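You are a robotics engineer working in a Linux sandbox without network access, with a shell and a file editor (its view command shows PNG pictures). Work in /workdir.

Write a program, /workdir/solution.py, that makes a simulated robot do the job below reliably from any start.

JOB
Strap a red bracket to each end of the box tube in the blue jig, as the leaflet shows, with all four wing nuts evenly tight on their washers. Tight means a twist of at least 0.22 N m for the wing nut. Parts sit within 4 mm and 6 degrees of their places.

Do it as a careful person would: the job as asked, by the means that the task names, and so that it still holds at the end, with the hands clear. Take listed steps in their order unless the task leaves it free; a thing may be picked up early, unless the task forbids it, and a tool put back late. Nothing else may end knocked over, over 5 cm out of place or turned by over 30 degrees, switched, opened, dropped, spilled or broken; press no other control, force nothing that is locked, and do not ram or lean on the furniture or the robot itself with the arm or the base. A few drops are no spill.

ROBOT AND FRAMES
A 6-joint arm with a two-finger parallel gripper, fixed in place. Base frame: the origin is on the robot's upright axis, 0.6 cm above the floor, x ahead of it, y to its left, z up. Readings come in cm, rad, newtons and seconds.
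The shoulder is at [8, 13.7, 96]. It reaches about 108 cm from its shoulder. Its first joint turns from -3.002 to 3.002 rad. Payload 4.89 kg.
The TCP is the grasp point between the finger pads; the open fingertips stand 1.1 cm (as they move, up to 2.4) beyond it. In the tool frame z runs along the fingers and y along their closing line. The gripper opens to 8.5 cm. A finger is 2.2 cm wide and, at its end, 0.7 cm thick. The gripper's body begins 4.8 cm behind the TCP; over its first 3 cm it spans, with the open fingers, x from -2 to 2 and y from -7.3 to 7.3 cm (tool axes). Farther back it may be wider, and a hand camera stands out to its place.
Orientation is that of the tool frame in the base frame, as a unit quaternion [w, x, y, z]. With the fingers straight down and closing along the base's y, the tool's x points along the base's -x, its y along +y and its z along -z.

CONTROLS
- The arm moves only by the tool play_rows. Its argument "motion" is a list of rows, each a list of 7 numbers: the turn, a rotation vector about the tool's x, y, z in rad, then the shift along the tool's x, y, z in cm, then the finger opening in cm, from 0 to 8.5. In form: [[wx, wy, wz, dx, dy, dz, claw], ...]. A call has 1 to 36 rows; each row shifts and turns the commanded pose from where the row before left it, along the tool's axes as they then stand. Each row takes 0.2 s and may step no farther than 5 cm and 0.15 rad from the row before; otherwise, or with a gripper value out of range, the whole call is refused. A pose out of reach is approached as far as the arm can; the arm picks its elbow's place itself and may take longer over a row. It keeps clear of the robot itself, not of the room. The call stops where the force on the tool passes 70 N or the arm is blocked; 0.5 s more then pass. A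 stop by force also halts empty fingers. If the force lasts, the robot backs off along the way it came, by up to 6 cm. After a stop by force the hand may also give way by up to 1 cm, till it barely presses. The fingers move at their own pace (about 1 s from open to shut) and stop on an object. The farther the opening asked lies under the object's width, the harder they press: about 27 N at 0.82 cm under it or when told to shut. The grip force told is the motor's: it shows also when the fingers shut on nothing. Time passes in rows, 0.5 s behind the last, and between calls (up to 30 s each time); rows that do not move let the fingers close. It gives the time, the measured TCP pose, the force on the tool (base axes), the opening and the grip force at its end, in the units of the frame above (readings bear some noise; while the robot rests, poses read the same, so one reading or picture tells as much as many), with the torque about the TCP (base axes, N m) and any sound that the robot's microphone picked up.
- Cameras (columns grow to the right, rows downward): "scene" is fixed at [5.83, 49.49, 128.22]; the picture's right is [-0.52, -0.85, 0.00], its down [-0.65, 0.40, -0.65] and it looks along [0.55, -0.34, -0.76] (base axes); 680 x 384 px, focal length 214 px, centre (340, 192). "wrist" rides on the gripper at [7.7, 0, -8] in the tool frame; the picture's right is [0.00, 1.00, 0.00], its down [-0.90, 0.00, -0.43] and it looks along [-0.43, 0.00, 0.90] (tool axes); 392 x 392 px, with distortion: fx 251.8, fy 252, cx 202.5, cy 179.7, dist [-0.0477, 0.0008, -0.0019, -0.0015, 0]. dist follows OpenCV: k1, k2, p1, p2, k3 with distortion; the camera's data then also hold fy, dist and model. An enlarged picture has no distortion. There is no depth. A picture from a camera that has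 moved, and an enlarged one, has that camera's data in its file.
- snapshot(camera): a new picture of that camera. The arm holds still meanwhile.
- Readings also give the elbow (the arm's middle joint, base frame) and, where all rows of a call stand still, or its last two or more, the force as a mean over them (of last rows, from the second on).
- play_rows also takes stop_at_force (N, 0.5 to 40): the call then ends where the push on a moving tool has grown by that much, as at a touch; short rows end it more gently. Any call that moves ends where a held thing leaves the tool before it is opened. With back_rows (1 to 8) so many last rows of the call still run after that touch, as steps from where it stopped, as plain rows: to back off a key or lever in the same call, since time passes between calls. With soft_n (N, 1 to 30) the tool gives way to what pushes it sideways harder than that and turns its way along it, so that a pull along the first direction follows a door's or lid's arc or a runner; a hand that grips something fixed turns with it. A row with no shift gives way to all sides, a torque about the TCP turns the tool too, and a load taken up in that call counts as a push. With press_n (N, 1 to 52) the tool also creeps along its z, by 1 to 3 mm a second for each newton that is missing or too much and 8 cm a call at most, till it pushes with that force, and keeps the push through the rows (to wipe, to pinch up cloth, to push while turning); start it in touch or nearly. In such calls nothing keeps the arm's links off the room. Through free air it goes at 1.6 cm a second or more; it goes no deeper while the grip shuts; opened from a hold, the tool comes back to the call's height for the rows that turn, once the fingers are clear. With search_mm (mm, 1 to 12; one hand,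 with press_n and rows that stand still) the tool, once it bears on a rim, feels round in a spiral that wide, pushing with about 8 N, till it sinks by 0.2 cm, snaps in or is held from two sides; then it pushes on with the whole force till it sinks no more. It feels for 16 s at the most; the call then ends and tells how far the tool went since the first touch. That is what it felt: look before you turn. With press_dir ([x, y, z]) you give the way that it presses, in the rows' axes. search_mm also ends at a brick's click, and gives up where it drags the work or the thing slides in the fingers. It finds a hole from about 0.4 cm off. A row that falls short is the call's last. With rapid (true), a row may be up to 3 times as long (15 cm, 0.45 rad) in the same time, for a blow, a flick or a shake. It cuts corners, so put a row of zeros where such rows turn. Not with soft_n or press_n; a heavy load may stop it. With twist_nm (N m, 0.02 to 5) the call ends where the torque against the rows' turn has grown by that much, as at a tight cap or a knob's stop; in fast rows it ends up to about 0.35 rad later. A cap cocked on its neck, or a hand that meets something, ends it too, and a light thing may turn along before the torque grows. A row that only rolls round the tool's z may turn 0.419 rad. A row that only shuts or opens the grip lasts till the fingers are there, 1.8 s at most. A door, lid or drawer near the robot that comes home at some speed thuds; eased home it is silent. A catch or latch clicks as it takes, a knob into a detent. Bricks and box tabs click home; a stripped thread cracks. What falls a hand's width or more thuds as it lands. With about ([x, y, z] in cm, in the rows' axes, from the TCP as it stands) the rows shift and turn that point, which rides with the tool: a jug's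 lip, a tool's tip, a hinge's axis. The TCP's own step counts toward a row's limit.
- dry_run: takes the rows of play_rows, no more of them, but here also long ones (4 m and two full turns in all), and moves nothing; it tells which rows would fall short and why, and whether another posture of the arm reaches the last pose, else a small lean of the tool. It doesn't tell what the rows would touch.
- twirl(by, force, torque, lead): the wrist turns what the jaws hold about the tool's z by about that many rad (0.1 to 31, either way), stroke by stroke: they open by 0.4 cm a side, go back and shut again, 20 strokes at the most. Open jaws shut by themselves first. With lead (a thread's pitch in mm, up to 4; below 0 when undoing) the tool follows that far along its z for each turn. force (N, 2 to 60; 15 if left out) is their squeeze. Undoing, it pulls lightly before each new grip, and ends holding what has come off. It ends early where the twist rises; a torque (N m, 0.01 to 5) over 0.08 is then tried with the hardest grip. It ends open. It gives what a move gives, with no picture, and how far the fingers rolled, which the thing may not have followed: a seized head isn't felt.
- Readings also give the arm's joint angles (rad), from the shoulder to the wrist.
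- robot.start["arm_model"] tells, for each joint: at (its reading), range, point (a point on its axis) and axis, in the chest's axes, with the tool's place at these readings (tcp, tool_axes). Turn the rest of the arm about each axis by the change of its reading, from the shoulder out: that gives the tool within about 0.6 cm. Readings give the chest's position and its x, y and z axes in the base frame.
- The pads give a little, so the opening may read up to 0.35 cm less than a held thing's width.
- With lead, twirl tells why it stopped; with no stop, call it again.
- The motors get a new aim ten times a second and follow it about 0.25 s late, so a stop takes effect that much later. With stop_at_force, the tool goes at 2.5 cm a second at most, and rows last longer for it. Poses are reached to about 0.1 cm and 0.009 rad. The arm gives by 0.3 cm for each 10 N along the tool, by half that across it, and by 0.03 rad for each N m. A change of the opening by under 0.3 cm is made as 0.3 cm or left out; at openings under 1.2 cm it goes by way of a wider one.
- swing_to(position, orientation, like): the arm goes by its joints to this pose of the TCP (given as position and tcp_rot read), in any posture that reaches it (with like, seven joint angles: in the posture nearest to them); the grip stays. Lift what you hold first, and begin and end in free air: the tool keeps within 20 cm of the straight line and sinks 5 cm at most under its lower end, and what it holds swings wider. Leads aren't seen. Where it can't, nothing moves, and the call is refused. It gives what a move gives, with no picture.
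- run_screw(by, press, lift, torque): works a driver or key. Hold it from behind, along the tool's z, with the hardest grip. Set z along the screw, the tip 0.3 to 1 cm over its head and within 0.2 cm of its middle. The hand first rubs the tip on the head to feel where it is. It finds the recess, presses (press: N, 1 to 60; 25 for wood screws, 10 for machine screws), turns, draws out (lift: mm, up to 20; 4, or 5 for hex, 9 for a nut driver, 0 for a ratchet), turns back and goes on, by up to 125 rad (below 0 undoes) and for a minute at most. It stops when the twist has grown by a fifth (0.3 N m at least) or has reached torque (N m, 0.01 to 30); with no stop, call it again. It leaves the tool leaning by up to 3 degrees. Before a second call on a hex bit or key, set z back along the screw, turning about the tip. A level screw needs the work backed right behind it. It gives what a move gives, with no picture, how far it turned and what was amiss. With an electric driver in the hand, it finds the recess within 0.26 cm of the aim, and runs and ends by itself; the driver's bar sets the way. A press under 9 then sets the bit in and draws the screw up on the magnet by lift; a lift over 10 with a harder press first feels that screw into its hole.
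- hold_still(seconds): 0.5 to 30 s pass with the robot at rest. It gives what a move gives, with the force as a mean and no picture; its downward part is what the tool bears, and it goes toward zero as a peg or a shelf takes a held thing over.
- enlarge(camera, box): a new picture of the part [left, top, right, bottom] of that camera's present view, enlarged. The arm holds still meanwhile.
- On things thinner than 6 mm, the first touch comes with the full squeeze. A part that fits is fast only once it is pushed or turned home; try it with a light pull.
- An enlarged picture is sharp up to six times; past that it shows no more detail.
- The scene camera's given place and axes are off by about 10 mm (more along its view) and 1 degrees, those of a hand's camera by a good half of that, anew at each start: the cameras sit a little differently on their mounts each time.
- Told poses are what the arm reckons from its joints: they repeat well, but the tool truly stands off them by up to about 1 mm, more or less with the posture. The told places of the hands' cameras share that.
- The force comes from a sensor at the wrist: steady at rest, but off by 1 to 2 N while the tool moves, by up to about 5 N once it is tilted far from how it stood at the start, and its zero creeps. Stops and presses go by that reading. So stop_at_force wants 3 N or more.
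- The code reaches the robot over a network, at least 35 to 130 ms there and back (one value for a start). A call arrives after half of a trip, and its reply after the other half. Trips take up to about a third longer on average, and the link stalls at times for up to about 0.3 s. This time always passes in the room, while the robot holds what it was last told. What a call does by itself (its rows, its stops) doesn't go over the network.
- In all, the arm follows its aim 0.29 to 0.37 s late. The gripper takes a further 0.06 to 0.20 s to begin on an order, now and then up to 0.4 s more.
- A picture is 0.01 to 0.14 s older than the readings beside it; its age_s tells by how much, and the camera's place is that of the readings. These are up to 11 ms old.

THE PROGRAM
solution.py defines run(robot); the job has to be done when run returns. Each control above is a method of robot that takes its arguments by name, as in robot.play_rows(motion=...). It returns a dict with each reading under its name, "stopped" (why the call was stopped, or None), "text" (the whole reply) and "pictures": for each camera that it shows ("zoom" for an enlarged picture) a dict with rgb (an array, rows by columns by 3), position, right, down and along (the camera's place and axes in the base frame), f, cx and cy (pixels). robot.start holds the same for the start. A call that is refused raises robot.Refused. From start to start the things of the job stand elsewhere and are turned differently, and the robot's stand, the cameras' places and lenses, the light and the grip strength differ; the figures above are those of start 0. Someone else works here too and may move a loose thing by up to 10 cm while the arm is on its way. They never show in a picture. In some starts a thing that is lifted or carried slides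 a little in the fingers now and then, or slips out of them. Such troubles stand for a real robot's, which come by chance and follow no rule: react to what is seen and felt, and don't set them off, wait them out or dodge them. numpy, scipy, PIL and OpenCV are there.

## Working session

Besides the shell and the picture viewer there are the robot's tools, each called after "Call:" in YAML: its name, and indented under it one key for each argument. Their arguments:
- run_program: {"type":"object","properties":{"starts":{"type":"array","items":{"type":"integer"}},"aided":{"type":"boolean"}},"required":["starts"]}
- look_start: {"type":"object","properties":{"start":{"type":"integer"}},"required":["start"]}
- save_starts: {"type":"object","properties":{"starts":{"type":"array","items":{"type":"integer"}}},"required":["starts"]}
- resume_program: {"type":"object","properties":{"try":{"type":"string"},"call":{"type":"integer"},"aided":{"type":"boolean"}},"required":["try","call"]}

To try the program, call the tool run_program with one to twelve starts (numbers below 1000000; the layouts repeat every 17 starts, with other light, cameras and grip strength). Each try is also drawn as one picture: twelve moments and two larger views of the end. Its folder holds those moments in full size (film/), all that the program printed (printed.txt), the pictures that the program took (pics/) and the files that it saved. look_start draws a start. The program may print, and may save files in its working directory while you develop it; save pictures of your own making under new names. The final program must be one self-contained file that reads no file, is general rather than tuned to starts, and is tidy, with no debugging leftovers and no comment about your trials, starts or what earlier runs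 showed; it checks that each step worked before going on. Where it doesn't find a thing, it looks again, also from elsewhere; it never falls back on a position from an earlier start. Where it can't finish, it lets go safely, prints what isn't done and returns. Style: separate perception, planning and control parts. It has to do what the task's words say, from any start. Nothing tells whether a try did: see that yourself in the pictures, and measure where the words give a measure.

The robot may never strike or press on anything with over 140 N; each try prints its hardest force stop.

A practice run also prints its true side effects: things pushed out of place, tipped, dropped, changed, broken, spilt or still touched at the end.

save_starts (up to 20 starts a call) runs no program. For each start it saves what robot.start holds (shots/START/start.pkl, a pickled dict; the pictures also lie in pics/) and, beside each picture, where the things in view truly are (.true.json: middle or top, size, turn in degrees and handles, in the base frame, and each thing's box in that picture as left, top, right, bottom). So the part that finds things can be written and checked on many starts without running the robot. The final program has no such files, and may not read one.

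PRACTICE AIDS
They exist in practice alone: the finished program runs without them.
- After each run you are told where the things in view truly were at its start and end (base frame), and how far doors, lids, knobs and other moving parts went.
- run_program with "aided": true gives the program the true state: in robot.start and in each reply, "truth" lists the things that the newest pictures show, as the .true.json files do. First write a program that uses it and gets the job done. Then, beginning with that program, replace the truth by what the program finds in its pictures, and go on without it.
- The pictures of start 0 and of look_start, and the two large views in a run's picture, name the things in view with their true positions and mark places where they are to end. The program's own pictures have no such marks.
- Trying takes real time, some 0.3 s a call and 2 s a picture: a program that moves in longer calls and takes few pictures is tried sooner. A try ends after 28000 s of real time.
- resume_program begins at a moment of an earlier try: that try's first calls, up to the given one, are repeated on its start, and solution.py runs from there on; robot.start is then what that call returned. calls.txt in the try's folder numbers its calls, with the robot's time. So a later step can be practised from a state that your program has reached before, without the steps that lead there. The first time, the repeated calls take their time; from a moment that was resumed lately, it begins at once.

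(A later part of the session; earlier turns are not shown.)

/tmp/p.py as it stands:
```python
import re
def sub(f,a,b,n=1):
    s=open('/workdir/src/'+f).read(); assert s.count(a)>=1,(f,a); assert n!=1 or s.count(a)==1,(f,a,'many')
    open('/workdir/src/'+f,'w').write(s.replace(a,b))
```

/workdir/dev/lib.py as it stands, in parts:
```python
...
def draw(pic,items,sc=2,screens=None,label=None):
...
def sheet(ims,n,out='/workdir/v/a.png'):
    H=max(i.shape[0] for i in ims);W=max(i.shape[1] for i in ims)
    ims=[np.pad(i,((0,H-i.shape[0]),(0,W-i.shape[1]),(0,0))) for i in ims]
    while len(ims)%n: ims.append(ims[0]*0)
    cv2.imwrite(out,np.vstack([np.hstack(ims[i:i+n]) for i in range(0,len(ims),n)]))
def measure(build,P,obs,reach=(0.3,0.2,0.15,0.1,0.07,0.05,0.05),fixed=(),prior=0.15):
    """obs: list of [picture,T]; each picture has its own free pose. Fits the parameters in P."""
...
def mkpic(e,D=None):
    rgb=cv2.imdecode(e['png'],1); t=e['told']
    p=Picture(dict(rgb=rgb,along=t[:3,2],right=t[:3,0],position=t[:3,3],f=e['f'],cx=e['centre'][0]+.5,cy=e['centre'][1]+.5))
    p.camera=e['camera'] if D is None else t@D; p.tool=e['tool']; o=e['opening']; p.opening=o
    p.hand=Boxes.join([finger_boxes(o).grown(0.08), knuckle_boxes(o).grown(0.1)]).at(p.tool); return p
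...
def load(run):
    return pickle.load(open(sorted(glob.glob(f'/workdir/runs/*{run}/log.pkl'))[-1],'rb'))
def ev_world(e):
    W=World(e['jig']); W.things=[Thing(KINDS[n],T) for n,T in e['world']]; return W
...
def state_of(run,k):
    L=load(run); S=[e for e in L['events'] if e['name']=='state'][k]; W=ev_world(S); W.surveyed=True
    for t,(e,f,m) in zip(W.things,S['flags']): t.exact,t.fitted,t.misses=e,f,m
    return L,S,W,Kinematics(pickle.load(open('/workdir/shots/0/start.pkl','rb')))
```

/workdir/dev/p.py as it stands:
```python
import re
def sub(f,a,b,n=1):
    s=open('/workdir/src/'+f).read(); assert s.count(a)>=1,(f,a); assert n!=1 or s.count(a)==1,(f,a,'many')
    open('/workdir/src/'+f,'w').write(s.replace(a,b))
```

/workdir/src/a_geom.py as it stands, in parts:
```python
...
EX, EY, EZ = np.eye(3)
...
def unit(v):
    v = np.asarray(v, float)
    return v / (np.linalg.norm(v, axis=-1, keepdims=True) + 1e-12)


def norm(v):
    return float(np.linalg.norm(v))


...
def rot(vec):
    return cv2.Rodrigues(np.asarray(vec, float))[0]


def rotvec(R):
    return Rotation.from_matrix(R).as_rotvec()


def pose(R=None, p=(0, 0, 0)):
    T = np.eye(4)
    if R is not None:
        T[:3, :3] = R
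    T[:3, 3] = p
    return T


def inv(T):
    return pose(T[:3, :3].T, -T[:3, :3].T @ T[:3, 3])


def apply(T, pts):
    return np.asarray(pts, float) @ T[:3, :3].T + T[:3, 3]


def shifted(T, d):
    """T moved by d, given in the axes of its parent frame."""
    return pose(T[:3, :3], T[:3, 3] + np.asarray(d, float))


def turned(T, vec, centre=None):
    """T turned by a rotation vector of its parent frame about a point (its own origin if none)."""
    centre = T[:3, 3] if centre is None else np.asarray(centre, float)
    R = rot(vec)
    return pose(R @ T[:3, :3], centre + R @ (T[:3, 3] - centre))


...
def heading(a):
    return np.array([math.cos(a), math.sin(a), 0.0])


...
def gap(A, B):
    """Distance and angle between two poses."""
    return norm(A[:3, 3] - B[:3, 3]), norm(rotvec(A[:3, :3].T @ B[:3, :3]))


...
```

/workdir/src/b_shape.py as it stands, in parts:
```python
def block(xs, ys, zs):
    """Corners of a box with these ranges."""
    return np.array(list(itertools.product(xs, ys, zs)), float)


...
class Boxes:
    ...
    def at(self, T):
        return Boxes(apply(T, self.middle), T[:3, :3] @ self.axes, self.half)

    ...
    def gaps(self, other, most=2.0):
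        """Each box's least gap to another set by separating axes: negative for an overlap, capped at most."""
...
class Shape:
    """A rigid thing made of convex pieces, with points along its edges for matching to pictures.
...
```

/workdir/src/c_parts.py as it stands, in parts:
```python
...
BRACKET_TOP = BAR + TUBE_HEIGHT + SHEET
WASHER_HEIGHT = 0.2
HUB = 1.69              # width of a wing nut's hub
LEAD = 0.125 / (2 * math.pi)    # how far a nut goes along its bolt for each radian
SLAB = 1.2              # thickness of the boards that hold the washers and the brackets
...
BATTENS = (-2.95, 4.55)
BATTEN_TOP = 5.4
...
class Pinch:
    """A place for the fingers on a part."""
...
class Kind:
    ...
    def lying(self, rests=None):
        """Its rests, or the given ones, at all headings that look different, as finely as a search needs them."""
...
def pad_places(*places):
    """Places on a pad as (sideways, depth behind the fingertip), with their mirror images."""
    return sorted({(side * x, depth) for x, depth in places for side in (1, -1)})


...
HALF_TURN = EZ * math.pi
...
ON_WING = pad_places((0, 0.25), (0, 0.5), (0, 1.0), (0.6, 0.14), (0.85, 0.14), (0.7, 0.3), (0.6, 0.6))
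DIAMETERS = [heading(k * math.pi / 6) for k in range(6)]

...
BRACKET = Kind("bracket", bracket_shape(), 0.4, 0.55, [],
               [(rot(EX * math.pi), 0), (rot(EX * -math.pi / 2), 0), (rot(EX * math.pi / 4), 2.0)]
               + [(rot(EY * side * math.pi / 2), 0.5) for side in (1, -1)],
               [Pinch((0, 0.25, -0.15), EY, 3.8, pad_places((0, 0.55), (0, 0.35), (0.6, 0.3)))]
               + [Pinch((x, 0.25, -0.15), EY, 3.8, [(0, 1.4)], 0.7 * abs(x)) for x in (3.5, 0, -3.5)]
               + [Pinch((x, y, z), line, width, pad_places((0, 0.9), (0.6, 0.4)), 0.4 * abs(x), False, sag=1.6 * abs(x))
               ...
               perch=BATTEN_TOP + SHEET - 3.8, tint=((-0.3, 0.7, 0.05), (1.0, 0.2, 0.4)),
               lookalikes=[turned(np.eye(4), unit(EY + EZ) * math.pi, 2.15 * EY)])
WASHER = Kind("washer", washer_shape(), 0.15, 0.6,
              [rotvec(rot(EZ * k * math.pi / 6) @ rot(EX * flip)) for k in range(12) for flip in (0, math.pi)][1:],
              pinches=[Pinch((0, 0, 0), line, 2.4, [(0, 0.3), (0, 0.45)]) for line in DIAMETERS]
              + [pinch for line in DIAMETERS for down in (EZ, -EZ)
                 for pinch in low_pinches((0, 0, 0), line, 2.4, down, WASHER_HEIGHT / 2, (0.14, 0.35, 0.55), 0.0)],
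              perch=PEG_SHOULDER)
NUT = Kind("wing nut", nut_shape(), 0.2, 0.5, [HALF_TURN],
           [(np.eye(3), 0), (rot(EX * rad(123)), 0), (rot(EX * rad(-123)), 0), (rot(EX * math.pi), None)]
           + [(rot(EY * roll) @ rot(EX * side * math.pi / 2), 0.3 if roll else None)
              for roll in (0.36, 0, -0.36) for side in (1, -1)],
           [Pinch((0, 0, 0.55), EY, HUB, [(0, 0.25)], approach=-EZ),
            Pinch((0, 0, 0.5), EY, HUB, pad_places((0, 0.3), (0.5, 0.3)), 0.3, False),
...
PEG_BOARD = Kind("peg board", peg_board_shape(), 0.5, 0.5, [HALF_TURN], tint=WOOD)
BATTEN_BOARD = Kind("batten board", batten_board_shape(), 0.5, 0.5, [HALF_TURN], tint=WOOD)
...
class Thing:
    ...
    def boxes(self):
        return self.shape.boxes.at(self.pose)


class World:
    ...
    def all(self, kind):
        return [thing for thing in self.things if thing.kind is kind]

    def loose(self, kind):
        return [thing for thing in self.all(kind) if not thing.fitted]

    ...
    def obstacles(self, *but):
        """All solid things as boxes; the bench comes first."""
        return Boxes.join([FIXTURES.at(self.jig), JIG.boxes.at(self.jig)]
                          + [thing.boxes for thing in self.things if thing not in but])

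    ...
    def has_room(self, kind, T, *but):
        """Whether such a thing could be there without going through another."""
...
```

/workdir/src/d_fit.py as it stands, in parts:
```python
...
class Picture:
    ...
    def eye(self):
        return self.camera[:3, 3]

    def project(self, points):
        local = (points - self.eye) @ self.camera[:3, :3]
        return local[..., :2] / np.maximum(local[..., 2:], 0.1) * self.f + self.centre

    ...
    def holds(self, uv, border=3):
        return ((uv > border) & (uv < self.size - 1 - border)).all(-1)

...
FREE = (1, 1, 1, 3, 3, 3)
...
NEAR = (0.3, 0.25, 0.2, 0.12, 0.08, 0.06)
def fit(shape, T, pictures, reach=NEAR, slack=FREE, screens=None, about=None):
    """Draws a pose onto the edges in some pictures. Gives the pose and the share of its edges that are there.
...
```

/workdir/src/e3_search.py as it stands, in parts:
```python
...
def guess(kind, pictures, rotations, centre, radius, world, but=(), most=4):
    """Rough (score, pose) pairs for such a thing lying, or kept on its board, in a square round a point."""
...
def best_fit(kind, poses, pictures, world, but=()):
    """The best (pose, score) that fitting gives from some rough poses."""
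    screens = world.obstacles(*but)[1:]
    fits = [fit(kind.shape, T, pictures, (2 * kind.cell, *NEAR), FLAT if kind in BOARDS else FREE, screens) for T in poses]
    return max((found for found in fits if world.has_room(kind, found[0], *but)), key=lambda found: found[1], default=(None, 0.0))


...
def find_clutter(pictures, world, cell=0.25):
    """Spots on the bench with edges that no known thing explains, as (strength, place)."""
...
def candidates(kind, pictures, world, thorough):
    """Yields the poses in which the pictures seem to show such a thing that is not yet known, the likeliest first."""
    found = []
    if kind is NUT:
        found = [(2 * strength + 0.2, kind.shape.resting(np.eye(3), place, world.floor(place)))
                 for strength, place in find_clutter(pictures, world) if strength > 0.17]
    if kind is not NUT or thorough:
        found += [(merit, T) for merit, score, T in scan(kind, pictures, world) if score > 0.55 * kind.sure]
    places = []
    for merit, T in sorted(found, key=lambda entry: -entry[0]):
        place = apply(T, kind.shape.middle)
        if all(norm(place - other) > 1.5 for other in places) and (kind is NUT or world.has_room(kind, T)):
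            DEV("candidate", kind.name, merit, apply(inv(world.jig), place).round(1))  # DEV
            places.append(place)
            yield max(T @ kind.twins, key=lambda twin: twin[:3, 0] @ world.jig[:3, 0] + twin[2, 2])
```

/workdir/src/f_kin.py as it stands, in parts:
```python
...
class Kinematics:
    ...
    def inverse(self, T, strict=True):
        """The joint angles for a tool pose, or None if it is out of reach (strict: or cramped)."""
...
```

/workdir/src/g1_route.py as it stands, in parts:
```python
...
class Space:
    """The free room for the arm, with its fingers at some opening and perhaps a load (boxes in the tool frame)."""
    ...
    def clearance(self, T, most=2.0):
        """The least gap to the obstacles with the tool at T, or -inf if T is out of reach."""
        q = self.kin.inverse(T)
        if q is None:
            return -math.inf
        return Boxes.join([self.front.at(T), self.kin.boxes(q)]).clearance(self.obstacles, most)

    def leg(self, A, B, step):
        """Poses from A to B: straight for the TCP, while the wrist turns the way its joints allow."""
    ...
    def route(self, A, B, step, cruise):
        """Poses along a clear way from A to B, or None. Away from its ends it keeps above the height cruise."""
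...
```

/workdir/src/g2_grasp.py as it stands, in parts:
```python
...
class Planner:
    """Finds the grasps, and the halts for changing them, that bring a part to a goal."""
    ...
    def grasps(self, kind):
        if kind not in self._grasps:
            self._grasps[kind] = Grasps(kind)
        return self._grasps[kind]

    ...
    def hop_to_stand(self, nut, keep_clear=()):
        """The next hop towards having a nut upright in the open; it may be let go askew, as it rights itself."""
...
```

```bash
cd /workdir && cat > /tmp/t.py <<'E'
exec(open('/workdir/dev/lib.py').read())
L,S,W,kin=state_of('035_start57',28)
P=Planner(kin,W)
nut=min(W.loose(NUT),key=lambda t:norm(apply(inv(W.jig),t.middle)-(6.5,-11.6,0)))
print(nut.middle, kin.base, kin.limits)
G=P.grasps(NUT)
for k in np.nonzero(G.firm)[0]:
    tool=nut.pose@G.poses[k]; q=kin.inverse(tool,False)
    print(q, kin.inverse(tool) is not None, G.boxes([k]).at(nut.pose).gaps(W.obstacles(nut)[1:],2).min(1))
L,S,W,kin=state_of('035_start57',21)
P=Planner(kin,W)
nut=min(W.loose(NUT),key=lambda t:norm(apply(inv(W.jig),t.middle)-(-8.4,-11.6,0)))
hop=P.hop_to_stand(nut)
A=shifted(nut.pose@hop.grasp,4*EZ); B=shifted(hop.target@hop.grasp,2.5*EZ)
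sp=Space(kin,W.obstacles(nut),3.8,nut.shape.boxes.at(inv(hop.grasp)))
print(apply(inv(W.jig),hop.target[:3,3]),kin.inverse(A),kin.inverse(B),sp.clearance(A),sp.clearance(B))
print(sp.route(A,B,3,W.bench+3) is None)
for T in sp.leg(A,B,3): print(kin.inverse(T,False),sp.clearance(T))
for h in (2,4,9,16): print(sp.clearance(shifted(A,h*EZ)),sp.clearance(shifted(B,h*EZ)))
E
python /tmp/t.py
```

```text
[50.436 26.364 74.92 ] [ 6.01  0.   96.01] [[-2.907  2.907]
 [-1.598  1.895]
 [ 0.25   2.802]
 [-1.092  4.705]
 [ 0.3    2.8  ]
 [-2.994  2.994]]Traceback (most recent call last):
  File "/tmp/t.py", line 9, in <module>
    print(q, kin.inverse(tool) is not None, G.boxes([k]).at(nut.pose).gaps(W.obstacles(nut)[1:],2).min(1))
                                            ~~~~~~~~~~~~~~~~~~~~~~~~~~~~~~~~~~~~~~~~~~~~~~~~~~~~~~~~~~^^^
    return umr_minimum(a, axis, None, out, keepdims, initial, where)
numpy.exceptions.AxisError: axis 1 is out of bounds for array of dimension 1
```

```bash
cd /workdir && sed -i 's/,2).min(1))/,2))/' /tmp/t.py && python /tmp/t.py
```

```text
[50.436 26.364 74.92 ] [ 6.01  0.   96.01] [[-2.907  2.907]
 [-1.598  1.895]
 [ 0.25   2.802]
 [-1.092  4.705]
 [ 0.3    2.8  ]
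 [-2.994  2.994]]
[ 0.274  0.464  2.116  2.582  1.572 -0.996] True [ 2.     2.     2.     2.     2.     0.568  2.    -1.226  0.42   2.     2.     2.     2.   ]
[0.274 0.464 2.116 2.582 1.572 2.145] True [ 2.     2.     2.     2.     0.568  2.    -1.226  2.     0.42   2.     2.     2.     1.85 ]
plan wing nut 25 checked; [(43, 54, 3.8, 3.0)]
[-19.221  -6.482  -0.432] [ 0.163  0.406  2.387  2.779  0.82  -1.592] [ 1.045  0.821  2.196  3.773  2.208 -2.579] 1.551112015310844 2.0
True
[ 0.189  0.398  2.379  2.785  0.859 -1.617] 1.2917470772827873
[ 0.243  0.385  2.364  2.804  0.936 -1.666] 1.0185814606334667
[ 0.297  0.377  2.352  2.829  1.014 -1.716] 0.7779229038988111
[ 0.351  0.373  2.342  2.859  1.093 -1.765] 0.46069236575801487
[ 0.406  0.373  2.334  2.895  1.171 -1.815] -0.009188056174360248
[ 0.461  0.378  2.328  2.936  1.251 -1.865] -0.2811487511154098
[ 0.515  0.387  2.324  2.983  1.33  -1.915] -0.20771770235342624
[ 0.569  0.4    2.32   3.034  1.41  -1.966] 0.4111090425226762
[ 0.622  0.419  2.318  3.09   1.49  -2.018] 1.007433821940158
[ 0.675  0.443  2.315  3.15   1.57  -2.07 ] 1.5014614093186838
[ 0.726  0.472  2.311  3.215  1.65  -2.124] 1.8192961829314207
[ 0.775  0.506  2.306  3.283  1.729 -2.179] 2.0
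[ 0.823  0.544  2.299  3.355  1.807 -2.235] 2.0
[ 0.869  0.588  2.29   3.429  1.884 -2.293] 2.0
[ 0.912  0.635  2.277  3.506  1.96  -2.353] 2.0
[ 0.953  0.686  2.26   3.583  2.034 -2.414] 2.0
[ 0.992  0.739  2.238  3.66   2.105 -2.478] 2.0
[ 1.028  0.794  2.211  3.736  2.174 -2.545] 2.0
[ 1.045  0.821  2.196  3.773  2.208 -2.579] 2.0
1.1567027288673017 2.0
2.0 2.0
2.0 2.0
2.0 2.0
```

```bash
cd /workdir && sed -n 5,22p runs/036_start51/log.txt | cut -c1-120; cat > /tmp/t.py <<'E'
exec(open('/workdir/dev/lib.py').read())
L=load('036_start51')
e=[e for e in L['events'] if e['name']=='fit' and e['kind']=='bracket'][1]
W=ev_world(e); th=Thing(BRACKET,e['prior']); W.things.append(th)
ps=[mkpic(L['pics'][k]) for k in e['pics']]
sc=W.obstacles(th)[1:]
T,s=fit(BRACKET.shape,th.pose,ps,(0.8,*NEAR),FREE,sc); print(s,W.has_room(BRACKET,T,th))
for t in W.things:
    if t is not th: print(t.kind.name, apply(inv(W.jig),t.middle), BRACKET.shape.boxes.at(T).clearance(t.boxes,1))
E
python /tmp/t.py
```

```text
[16|35] candidate bracket 1.609 [-26.1  -2.5   3.1]
[16|35] candidate bracket 1.466 [-19.1  -0.1   3. ]
[16|35] candidate tube 1.527 [-40.9  -5.9   2.2]
[16|35] candidate peg board 1.829 [23.2 -2.1 -0.2]
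[16|35] candidate batten board 1.447 [-23.1  -1.5  -0.2]
[16|35] candidate strap 1.212 [-6.5 15.  -0.2]
[16|35] candidate strap 1.038 [ 9.8 13.4 -0.2]
[16|35] candidate washer 1.528 [20.1  0.3  1.5]
[16|35] candidate washer 1.523 [25.9  5.5  1.5]
[16|35] candidate washer 1.522 [19.9  5.3  1.5]
[16|35] candidate washer 1.471 [26.1  0.5  1.5]
[16|35] candidate wing nut 1.442 [14.2 -9.   0.2]
[16|35] candidate wing nut 1.345 [ 8.  13.7  0.2]
[16|35] candidate wing nut 1.150 [11.7 13.   0.2]
[16|35] candidate wing nut 1.036 [13.   7.7  0.2]
[16|40] touch 0.041
[16|40] calibrate [0.74, 0.76, 0.74, 0.77, 0.76, 0.76, 0.79, 0.78] [0.475 0.014 0.671] [65.881 52.198 74.234]
[19|47] at rest 0.859 0.857 dz -0.014 turn 0.000
0.5453554124003429 True
leaflet [ 1.563 24.643 14.213] 1.0
bracket [-26.142  -2.438   3.   ] 1.0
tube [-40.862  -5.947   2.18 ] 1.0
peg board [23.224 -2.102 -0.2  ] 1.0
batten board [-23.119  -1.451  -0.2  ] -0.1553711178971917
strap [-6.525 14.971 -0.237] 1.0
strap [ 9.78  13.385 -0.227] 1.0
washer [20.106  0.274  1.515] 1.0
washer [25.908  5.495  1.533] 1.0
washer [19.91   5.278  1.514] 1.0
washer [26.103  0.499  1.542] 1.0
wing nut [14.25  -9.     0.215] 1.0
wing nut [ 8.    13.75   0.215] 1.0
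wing nut [11.75  13.     0.215] 1.0
wing nut [13.     7.75   0.215] 1.0
```

```bash
cd /workdir && cat >> /tmp/t.py <<'E'
print(gap(T,th.pose))
T2,s2=fit(BRACKET.shape,th.pose,ps,NEAR,FREE,sc); print(s2,gap(T2,th.pose),NEAR)
sheet([draw(p,[(th.shape,X)],1,sc) for X in (T,T2) for p in ps],3)
E
python /tmp/t.py | tail -2; sed -n 95,186p src/d_fit.py
```

```text
(0.0387717024537486, 0.004434073995393399)
0.5442716151171231 (0.03877271322872089, 0.0044668415772163095) (0.3, 0.25, 0.2, 0.12, 0.08, 0.06)
    return values.reshape(-1, *image.shape[2:])[:len(flat)].reshape(*np.shape(uv)[:-1], *image.shape[2:])


FAINT_EDGE = 0.04


def find_edges(picture, uv, normal, reach, outline=False):
    """Along each normal, the offset (pixels) of the likeliest edge within reach, and how distinct it is.

    On an outline the outermost edge is preferred, since shiny things have streaks inside.
    """
    steps = np.linspace(-1.3, 1.3, 27) * reach
    tensor = sample(picture.slopes(reach / 6), uv[:, None] + steps[:, None] * normal[:, None])
    nx, ny = normal[:, :1], normal[:, 1:]
    across = np.maximum(tensor[..., 0] * nx * nx + 2 * tensor[..., 1] * nx * ny + tensor[..., 2] * ny * ny, 0)
    aligned = (across / (tensor[..., 0] + tensor[..., 2] + 1e-9))[:, 1:-1] ** 2
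    slope = np.sqrt(across)
    before, here, after = slope[:, :-2], slope[:, 1:-1], slope[:, 2:]
    distinct = aligned * here ** 2 / (here ** 2 + FAINT_EDGE ** 2) * ((here >= before) & (here > after))
    beyond = np.maximum.accumulate(np.pad(distinct, ((0, 0), (0, 1)))[:, :0:-1], axis=1)[:, ::-1]
    merit = distinct * here ** 0.2 * (1 - 0.6 * np.reshape(outline, (-1, 1)) * beyond ** 2)
    best = np.argmax(merit * np.exp(-(steps[1:-1] / reach) ** 2), axis=1)
    pick = np.arange(len(uv)), best
    fine = 0.5 * (after[pick] - before[pick]) / np.maximum(2 * here[pick] - before[pick] - after[pick], 1e-9)
    return steps[1:-1][best] + np.clip(fine, -0.5, 0.5) * (steps[1] - steps[0]), distinct[pick]


def edge_gradient(picture, points, normal):
    """Pixels along each normal for a centimetre that its point moves along each base axis."""
    local = (points - picture.eye) @ picture.camera[:3, :3]
    slope = np.column_stack([normal, -(normal * local[:, :2]).sum(1) / local[:, 2]])
    return slope * (picture.f / local[:, 2:]) @ picture.camera[:3, :3].T


def agreement(slopes, weight, found):
    """The share of the edges that are found; less, if those that fix the place in some direction are lacking."""
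    share = weight @ found / weight.sum() + 1e-9
    expected, seen = (slopes.T @ (slopes * w[:, None]) for w in (weight, weight * found / share))
    floor = 0.005 * np.trace(expected) * np.eye(3)
    weakest = np.linalg.eigvals(np.linalg.solve(expected + floor, seen + floor)).real.min()
    return float(share * min(1.0, weakest / 0.72))


FREE = (1, 1, 1, 3, 3, 3)
LEVEL = (1e-4, 1e-4, 1, 3, 3, 3)
FLAT = (1e-4, 1e-4, 1, 3, 3, 1e-3)
NEAR = (0.3, 0.25, 0.2, 0.12, 0.08, 0.06)


def fit(shape, T, pictures, reach=NEAR, slack=FREE, screens=None, about=None):
    """Draws a pose onto the edges in some pictures. Gives the pose and the share of its edges that are there.

    reach lists how far (cm) edges are sought, round by round. slack tells how far the pose may
    turn about and shift along the base's axes, or those of the frame named about.
    Each picture may slide a little, as the arm's poses are not exact.
    """
    size = 6 + 2 * len(pictures)
    state = np.zeros(size)
    stiffness = np.concatenate([slack, np.full(size - 6, 0.03 if len(pictures) > 1 else 1e-4)]) ** -2.0
    axes, pivot = (np.eye(3), shape.middle) if about is None else (about[:3, :3], apply(inv(T), about[:3, 3]))
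    score = 0.0
    for radius in reach if pictures else ():
        middle = apply(T, pivot)
        rows, misses, weights, distincts = [], [], [], []
        for k, picture in enumerate(pictures):
            index, weight, uv, normal = picture.edges(shape, T, screens)
            scale = picture.pixels_per_cm(middle)
            pixels = max(2.0, radius * scale)
            outline = shape.is_outline(apply(inv(T), picture.eye), index)
            miss, distinct = find_edges(picture, uv + scale * state[6 + 2 * k:8 + 2 * k], normal, pixels, outline)
            points = apply(T, shape.points[index])
            slope = edge_gradient(picture, points, normal)
            row = np.zeros((len(index), size))
            row[:, :3], row[:, 3:6] = np.cross(points - middle, slope) @ axes, slope @ axes
            row[:, 6 + 2 * k:8 + 2 * k] = scale * normal
            rows.append(row / pixels)
            misses.append(miss / pixels)
            weights.append(weight)
            distincts.append(distinct)
        J, miss, weight, distinct = map(np.concatenate, (rows, misses, weights, distincts))
        if weight.sum() < 6:
            return T, 0.0
        step = np.zeros(size)
        for width in (1.0, 0.6, 0.4, 0.3):
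            w = 2 * weight * distinct / (1 + ((miss - J @ step) / width) ** 2) ** 2
            step = np.linalg.solve(J.T @ (J * w[:, None]) + np.diag(stiffness), J.T @ (w * miss) - stiffness * state)
        state += step
        T = shifted(turned(T, axes @ step[:3], middle), axes @ step[3:6])
        score = agreement(J[:, 3:6], weight, distinct * np.exp(-((miss - J @ step) / 0.7) ** 2))
    return T, score
```

View /workdir/v/a.png

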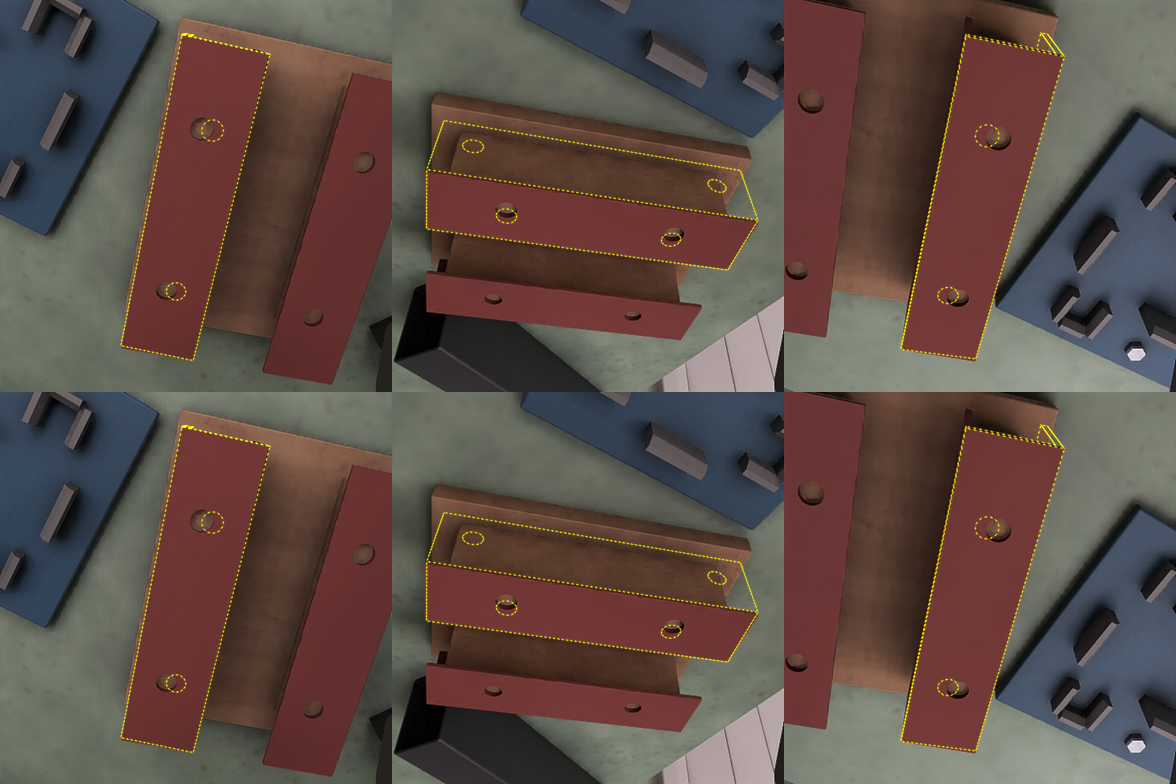

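```bash
cd /workdir && python - <<'E'
exec(open('/workdir/dev/p.py').read())
sub('c_parts.py','''               lookalikes=[turned(np.eye(4), unit(EY + EZ) * math.pi, 2.15 * EY)])''',
'''               lookalikes=[turned(np.eye(4), rotvec(rot(EX * k * math.pi / 2) @ rot(HALF_TURN * (k // 4))), (0, 0.25, -1.9))
                           for k in range(1, 8)])''')
sub('c_parts.py','''              pinches=[Pinch((0, 0, 0), line, 2.4, [(0, 0.3), (0, 0.45)]) for line in DIAMETERS]
''','''              [(np.eye(3), 0), (rot(EX * math.pi / 2), None)],
              [Pinch((0, 0, 0), line, 2.4, pad_places((0, 0.3), (0, 0.45), (0.8, 0.25))) for line in DIAMETERS[::2]]
''')
sub('c_parts.py','DIAMETERS = [heading(k * math.pi / 6) for k in range(6)]','DIAMETERS = [heading(k * math.pi / 12) for k in range(12)]')
sub('c_parts.py','''WASHER_HEIGHT = 0.2
''','''WASHER_HEIGHT = 0.2
WASHER_FLATS = 2.205    # a washer's rim has eight flats, which can be felt but not seen; its width across them
''')
sub('e3_search.py','''    if kind is NUT:
        found = [(2''','''    if kind is NUT or (kind.small and thorough):
        found = [(2''')
E
sed -n 56,66p src/a_geom.py
cat > /tmp/t.py <<'E'
exec(open('/workdir/dev/lib.py').read())
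L,S,W,kin=state_of('036_start54',20)
print([(t.kind.name,t.fitted) for t in W.things])
for ids in (range(179,182),range(191,199),range(208,216)):
    ps=[mkpic(L['pics'][k]) for k in ids]; t=time.time()
    print('clutter',[(round(float(s),2),apply(inv(W.jig),p).round(1)) for s,p in sorted(find_clutter(ps,W),key=lambda e:-e[0])[:6]])
    list(itertools.islice(candidates(WASHER,ps,W,True),6)); print(time.time()-t)
E
python /tmp/t.py
```

```text
def shifted(T, d):
    """T moved by d, given in the axes of its parent frame."""
    return pose(T[:3, :3], T[:3, 3] + np.asarray(d, float))


def turned(T, vec, centre=None):
    """T turned by a rotation vector of its parent frame about a point (its own origin if none)."""
    centre = T[:3, 3] if centre is None else np.asarray(centre, float)
    R = rot(vec)
    return pose(R @ T[:3, :3], centre + R @ (T[:3, 3] - centre))

[('leaflet', False), ('bracket', True), ('bracket', True), ('tube', True), ('peg board', False), ('batten board', False), ('strap', True), ('strap', True), ('washer', True), ('washer', True), ('washer', True), ('wing nut', False), ('wing nut', False), ('wing nut', False), ('wing nut', False)]
clutter [(0.28, array([30. , 21.5,  0.5])), (0.24, array([26. , 17.5,  0.5])), (0.23, array([22.2, 17.5,  0.5])), (0.22, array([27.2, -3.5,  0.5])), (0.22, array([16.5, 15.2,  0.5])), (0.18, array([16.7,  4.5,  0.5]))]
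candidate washer 0.7678247992334557 [30.  21.5 -0.7]
candidate washer 0.685531766757373 [6.9 2.2 7.1]
candidate washer 0.6850240578290724 [26.  17.5 -0.7]
candidate washer 0.6669196812549729 [22.2 17.5 -0.7]
candidate washer 0.6460857223544785 [27.2 -3.5  0.5]
candidate washer 0.6328254859205527 [16.5 15.2 -0.7]
5.483734607696533
clutter [(0.39, array([-22.2,   0.2,   0.5])), (0.35, array([-21.2,  11.7,   0.5])), (0.33, array([-30. ,   0.5,   0.5])), (0.33, array([-21.5,   6.2,   0.5])), (0.23, array([30. , 21.2,  0.5])), (0.23, array([16.2, 14.7,  0.5]))]
candidate washer 0.9791235684160615 [-22.2   0.2   0.5]
candidate washer 0.8977207139352696 [-21.2  11.7   0.5]
candidate washer 0.8671958133292645 [-30.    0.5   0.5]
candidate washer 0.8613048631576281 [-21.5   6.2   0.5]
candidate washer 0.6677279922093746 [30.  21.2 -0.7]
candidate washer 0.6579322418617366 [16.2 14.7 -0.7]
10.918413162231445
clutter [(0.36, array([-22.2,   0. ,   0.5])), (0.35, array([-21.2,  11.7,   0.5])), (0.32, array([-21.2,   7.7,   0.5])), (0.29, array([-30. ,   0.2,   0.5])), (0.24, array([-30.7,  12.7,   0.5])), (0.24, array([16.2, 14.7,  0.5]))]
candidate washer 0.9118789105850895 [-22.2   0.    0.5]
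candidate washer 0.9030518742516613 [-21.2  11.7   0.5]
candidate washer 0.8425725890871241 [-21.2   7.7   0.5]
candidate washer 0.7725113003922592 [-30.    0.2   0.5]
candidate washer 0.6883346220026172 [-30.7  12.7  -0.7]
candidate washer 0.676597934073967 [16.2 14.7 -0.7]
11.360839605331421
```

```bash
cd /workdir && cat > /tmp/t.py <<'E'
exec(open('/workdir/dev/lib.py').read())
L,S,W,kin=state_of('036_start54',20)
b=W.all(BATTEN_BOARD)[0]; pb=W.all(PEG_BOARD)[0]
slab = block((-6.5, 6.5), (-8.5, 8.5), (0, SLAB))
battens = [block((x - 1.1, x + 1.1), (-7.2, 7.2), (SLAB, BATTEN_TOP)) for x in BATTENS]
sh=Shape([slab,*battens],0.4)
ims=[]
for k in (193,194,210,211,218,219):
    p=mkpic(L['pics'][k]); im=draw(p,[(sh,b.pose)],3); u,v=(np.clip(p.project(b.middle),70,322)*3).astype(int); ims.append(im[v-210:v+210,u-210:u+210])
sheet(ims,3)
ps=[mkpic(L['pics'][k]) for k in range(179,182)]
c=apply(W.jig,(30.6,21.6,0))
for s,T in guess(WASHER,ps,WASHER.lying(),c,4,W)[:5]: print(s,apply(inv(W.jig),T[:3,3]),T[:3,2],W.has_room(WASHER,T),best_fit(WASHER,[T],ps,W)[1])
print(len(WASHER.lying()))
E
python /tmp/t.py
```

```text
0.3702046871185303 [30.624 21.811  0.437] [ 0.5   -0.866  0.   ] True 0.44886249475506984
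0.2572198510169983 [29.663 21.812 -0.663] [0. 0. 1.] True 0.2555437638506468
0.1973431557416916 [29.053 21.134  0.437] [0.866 0.5   0.   ] True 0.2615791478889544
0.19012193381786346 [31.023 22.513  0.437] [ 0.259 -0.966  0.   ] True 0.1690750178776038
0.10734091699123383 [31.372 20.873  1.5  ] [0. 0. 1.] True 0.07241512225946285
14
```

View /workdir/v/a.png

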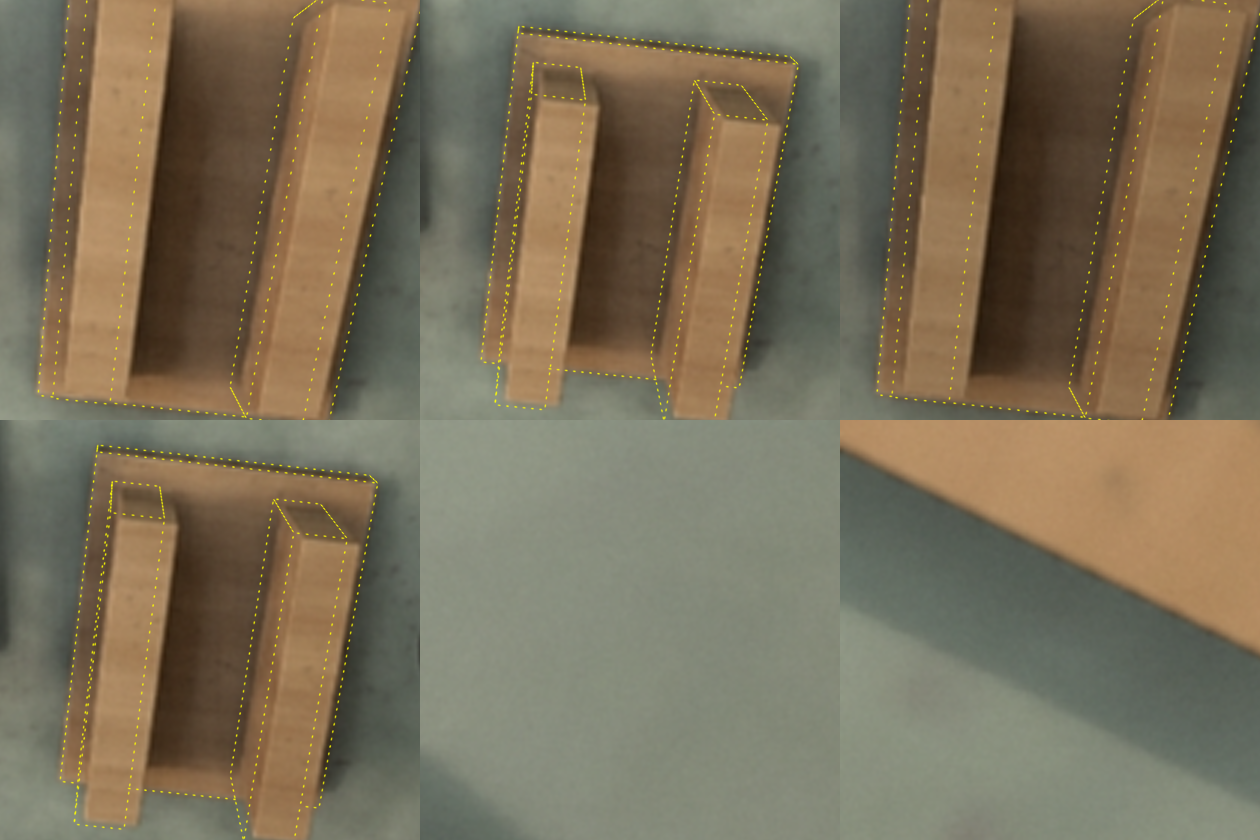

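```bash
cd /workdir && cat > /tmp/t.py <<'E'
exec(open('/workdir/dev/lib.py').read())
L,S,W,kin=state_of('036_start54',20)
b=W.all(BATTEN_BOARD)[0]; pb=W.all(PEG_BOARD)[0]
def build(x1,x2,w,l,h):
    slab = block((-6.5, 6.5), (-8.5, 8.5), (0, SLAB))
    return Shape([slab]+[block((x - w, x + w), (-l, l), (SLAB, h)) for x in (x1,x2)],0.4)
obs=[]
for k in range(191,275):
    p=mkpic(L['pics'][k]); c=apply(b.pose,b.shape.corners)
    if p.holds(p.project(c)).mean()>0.8 and (b.middle-p.eye)@p.camera[:3,2]>0: obs.append([p,b.pose.copy()]); print(k,end=' ')
P=measure(build,dict(x1=-3.45,x2=4.05,w=1.1,l=7.2,h=5.4),obs,reach=(0.4,0.3,0.2,0.15,0.1,0.1))
ims=[]
for p,T in obs[:6]:
    im=draw(p,[(build(**P),T)],3); u,v=(np.clip(p.project(b.middle),70,322)*3).astype(int); ims.append(im[v-210:v+210,u-210:u+210]); print(gap(T,b.pose))
sheet(ims,3)
L,S,W,kin=state_of('036_start54',5)
for t in W.all(BRACKET): print((inv(W.all(BATTEN_BOARD)[0].pose)@t.pose)[:3])
E
python /tmp/t.py
```

```text
191 193 194 208 210 211 227 228 229 233 253 260 {'x1': -3.56, 'x2': 3.968, 'w': 1.208, 'l': 7.033, 'h': 5.328}
(0.1365877541498816, 0.0012362380663605195)
(0.08204723104151115, 0.011107828193639153)
(0.08205674597168158, 0.005161285200462733)
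(0.07014729886510972, 0.008659042325890287)
(0.06498985932640265, 0.00912514608834592)
(0.09589866583573267, 0.006401366635610062)
[[-0.001 -1.     0.    -2.882]
 [ 1.    -0.001 -0.    -0.007]
 [ 0.     0.     1.     5.7  ]]
[[ 0.    -1.     0.     4.621]
 [ 1.     0.     0.     0.013]
 [-0.     0.     1.     5.7  ]]
```

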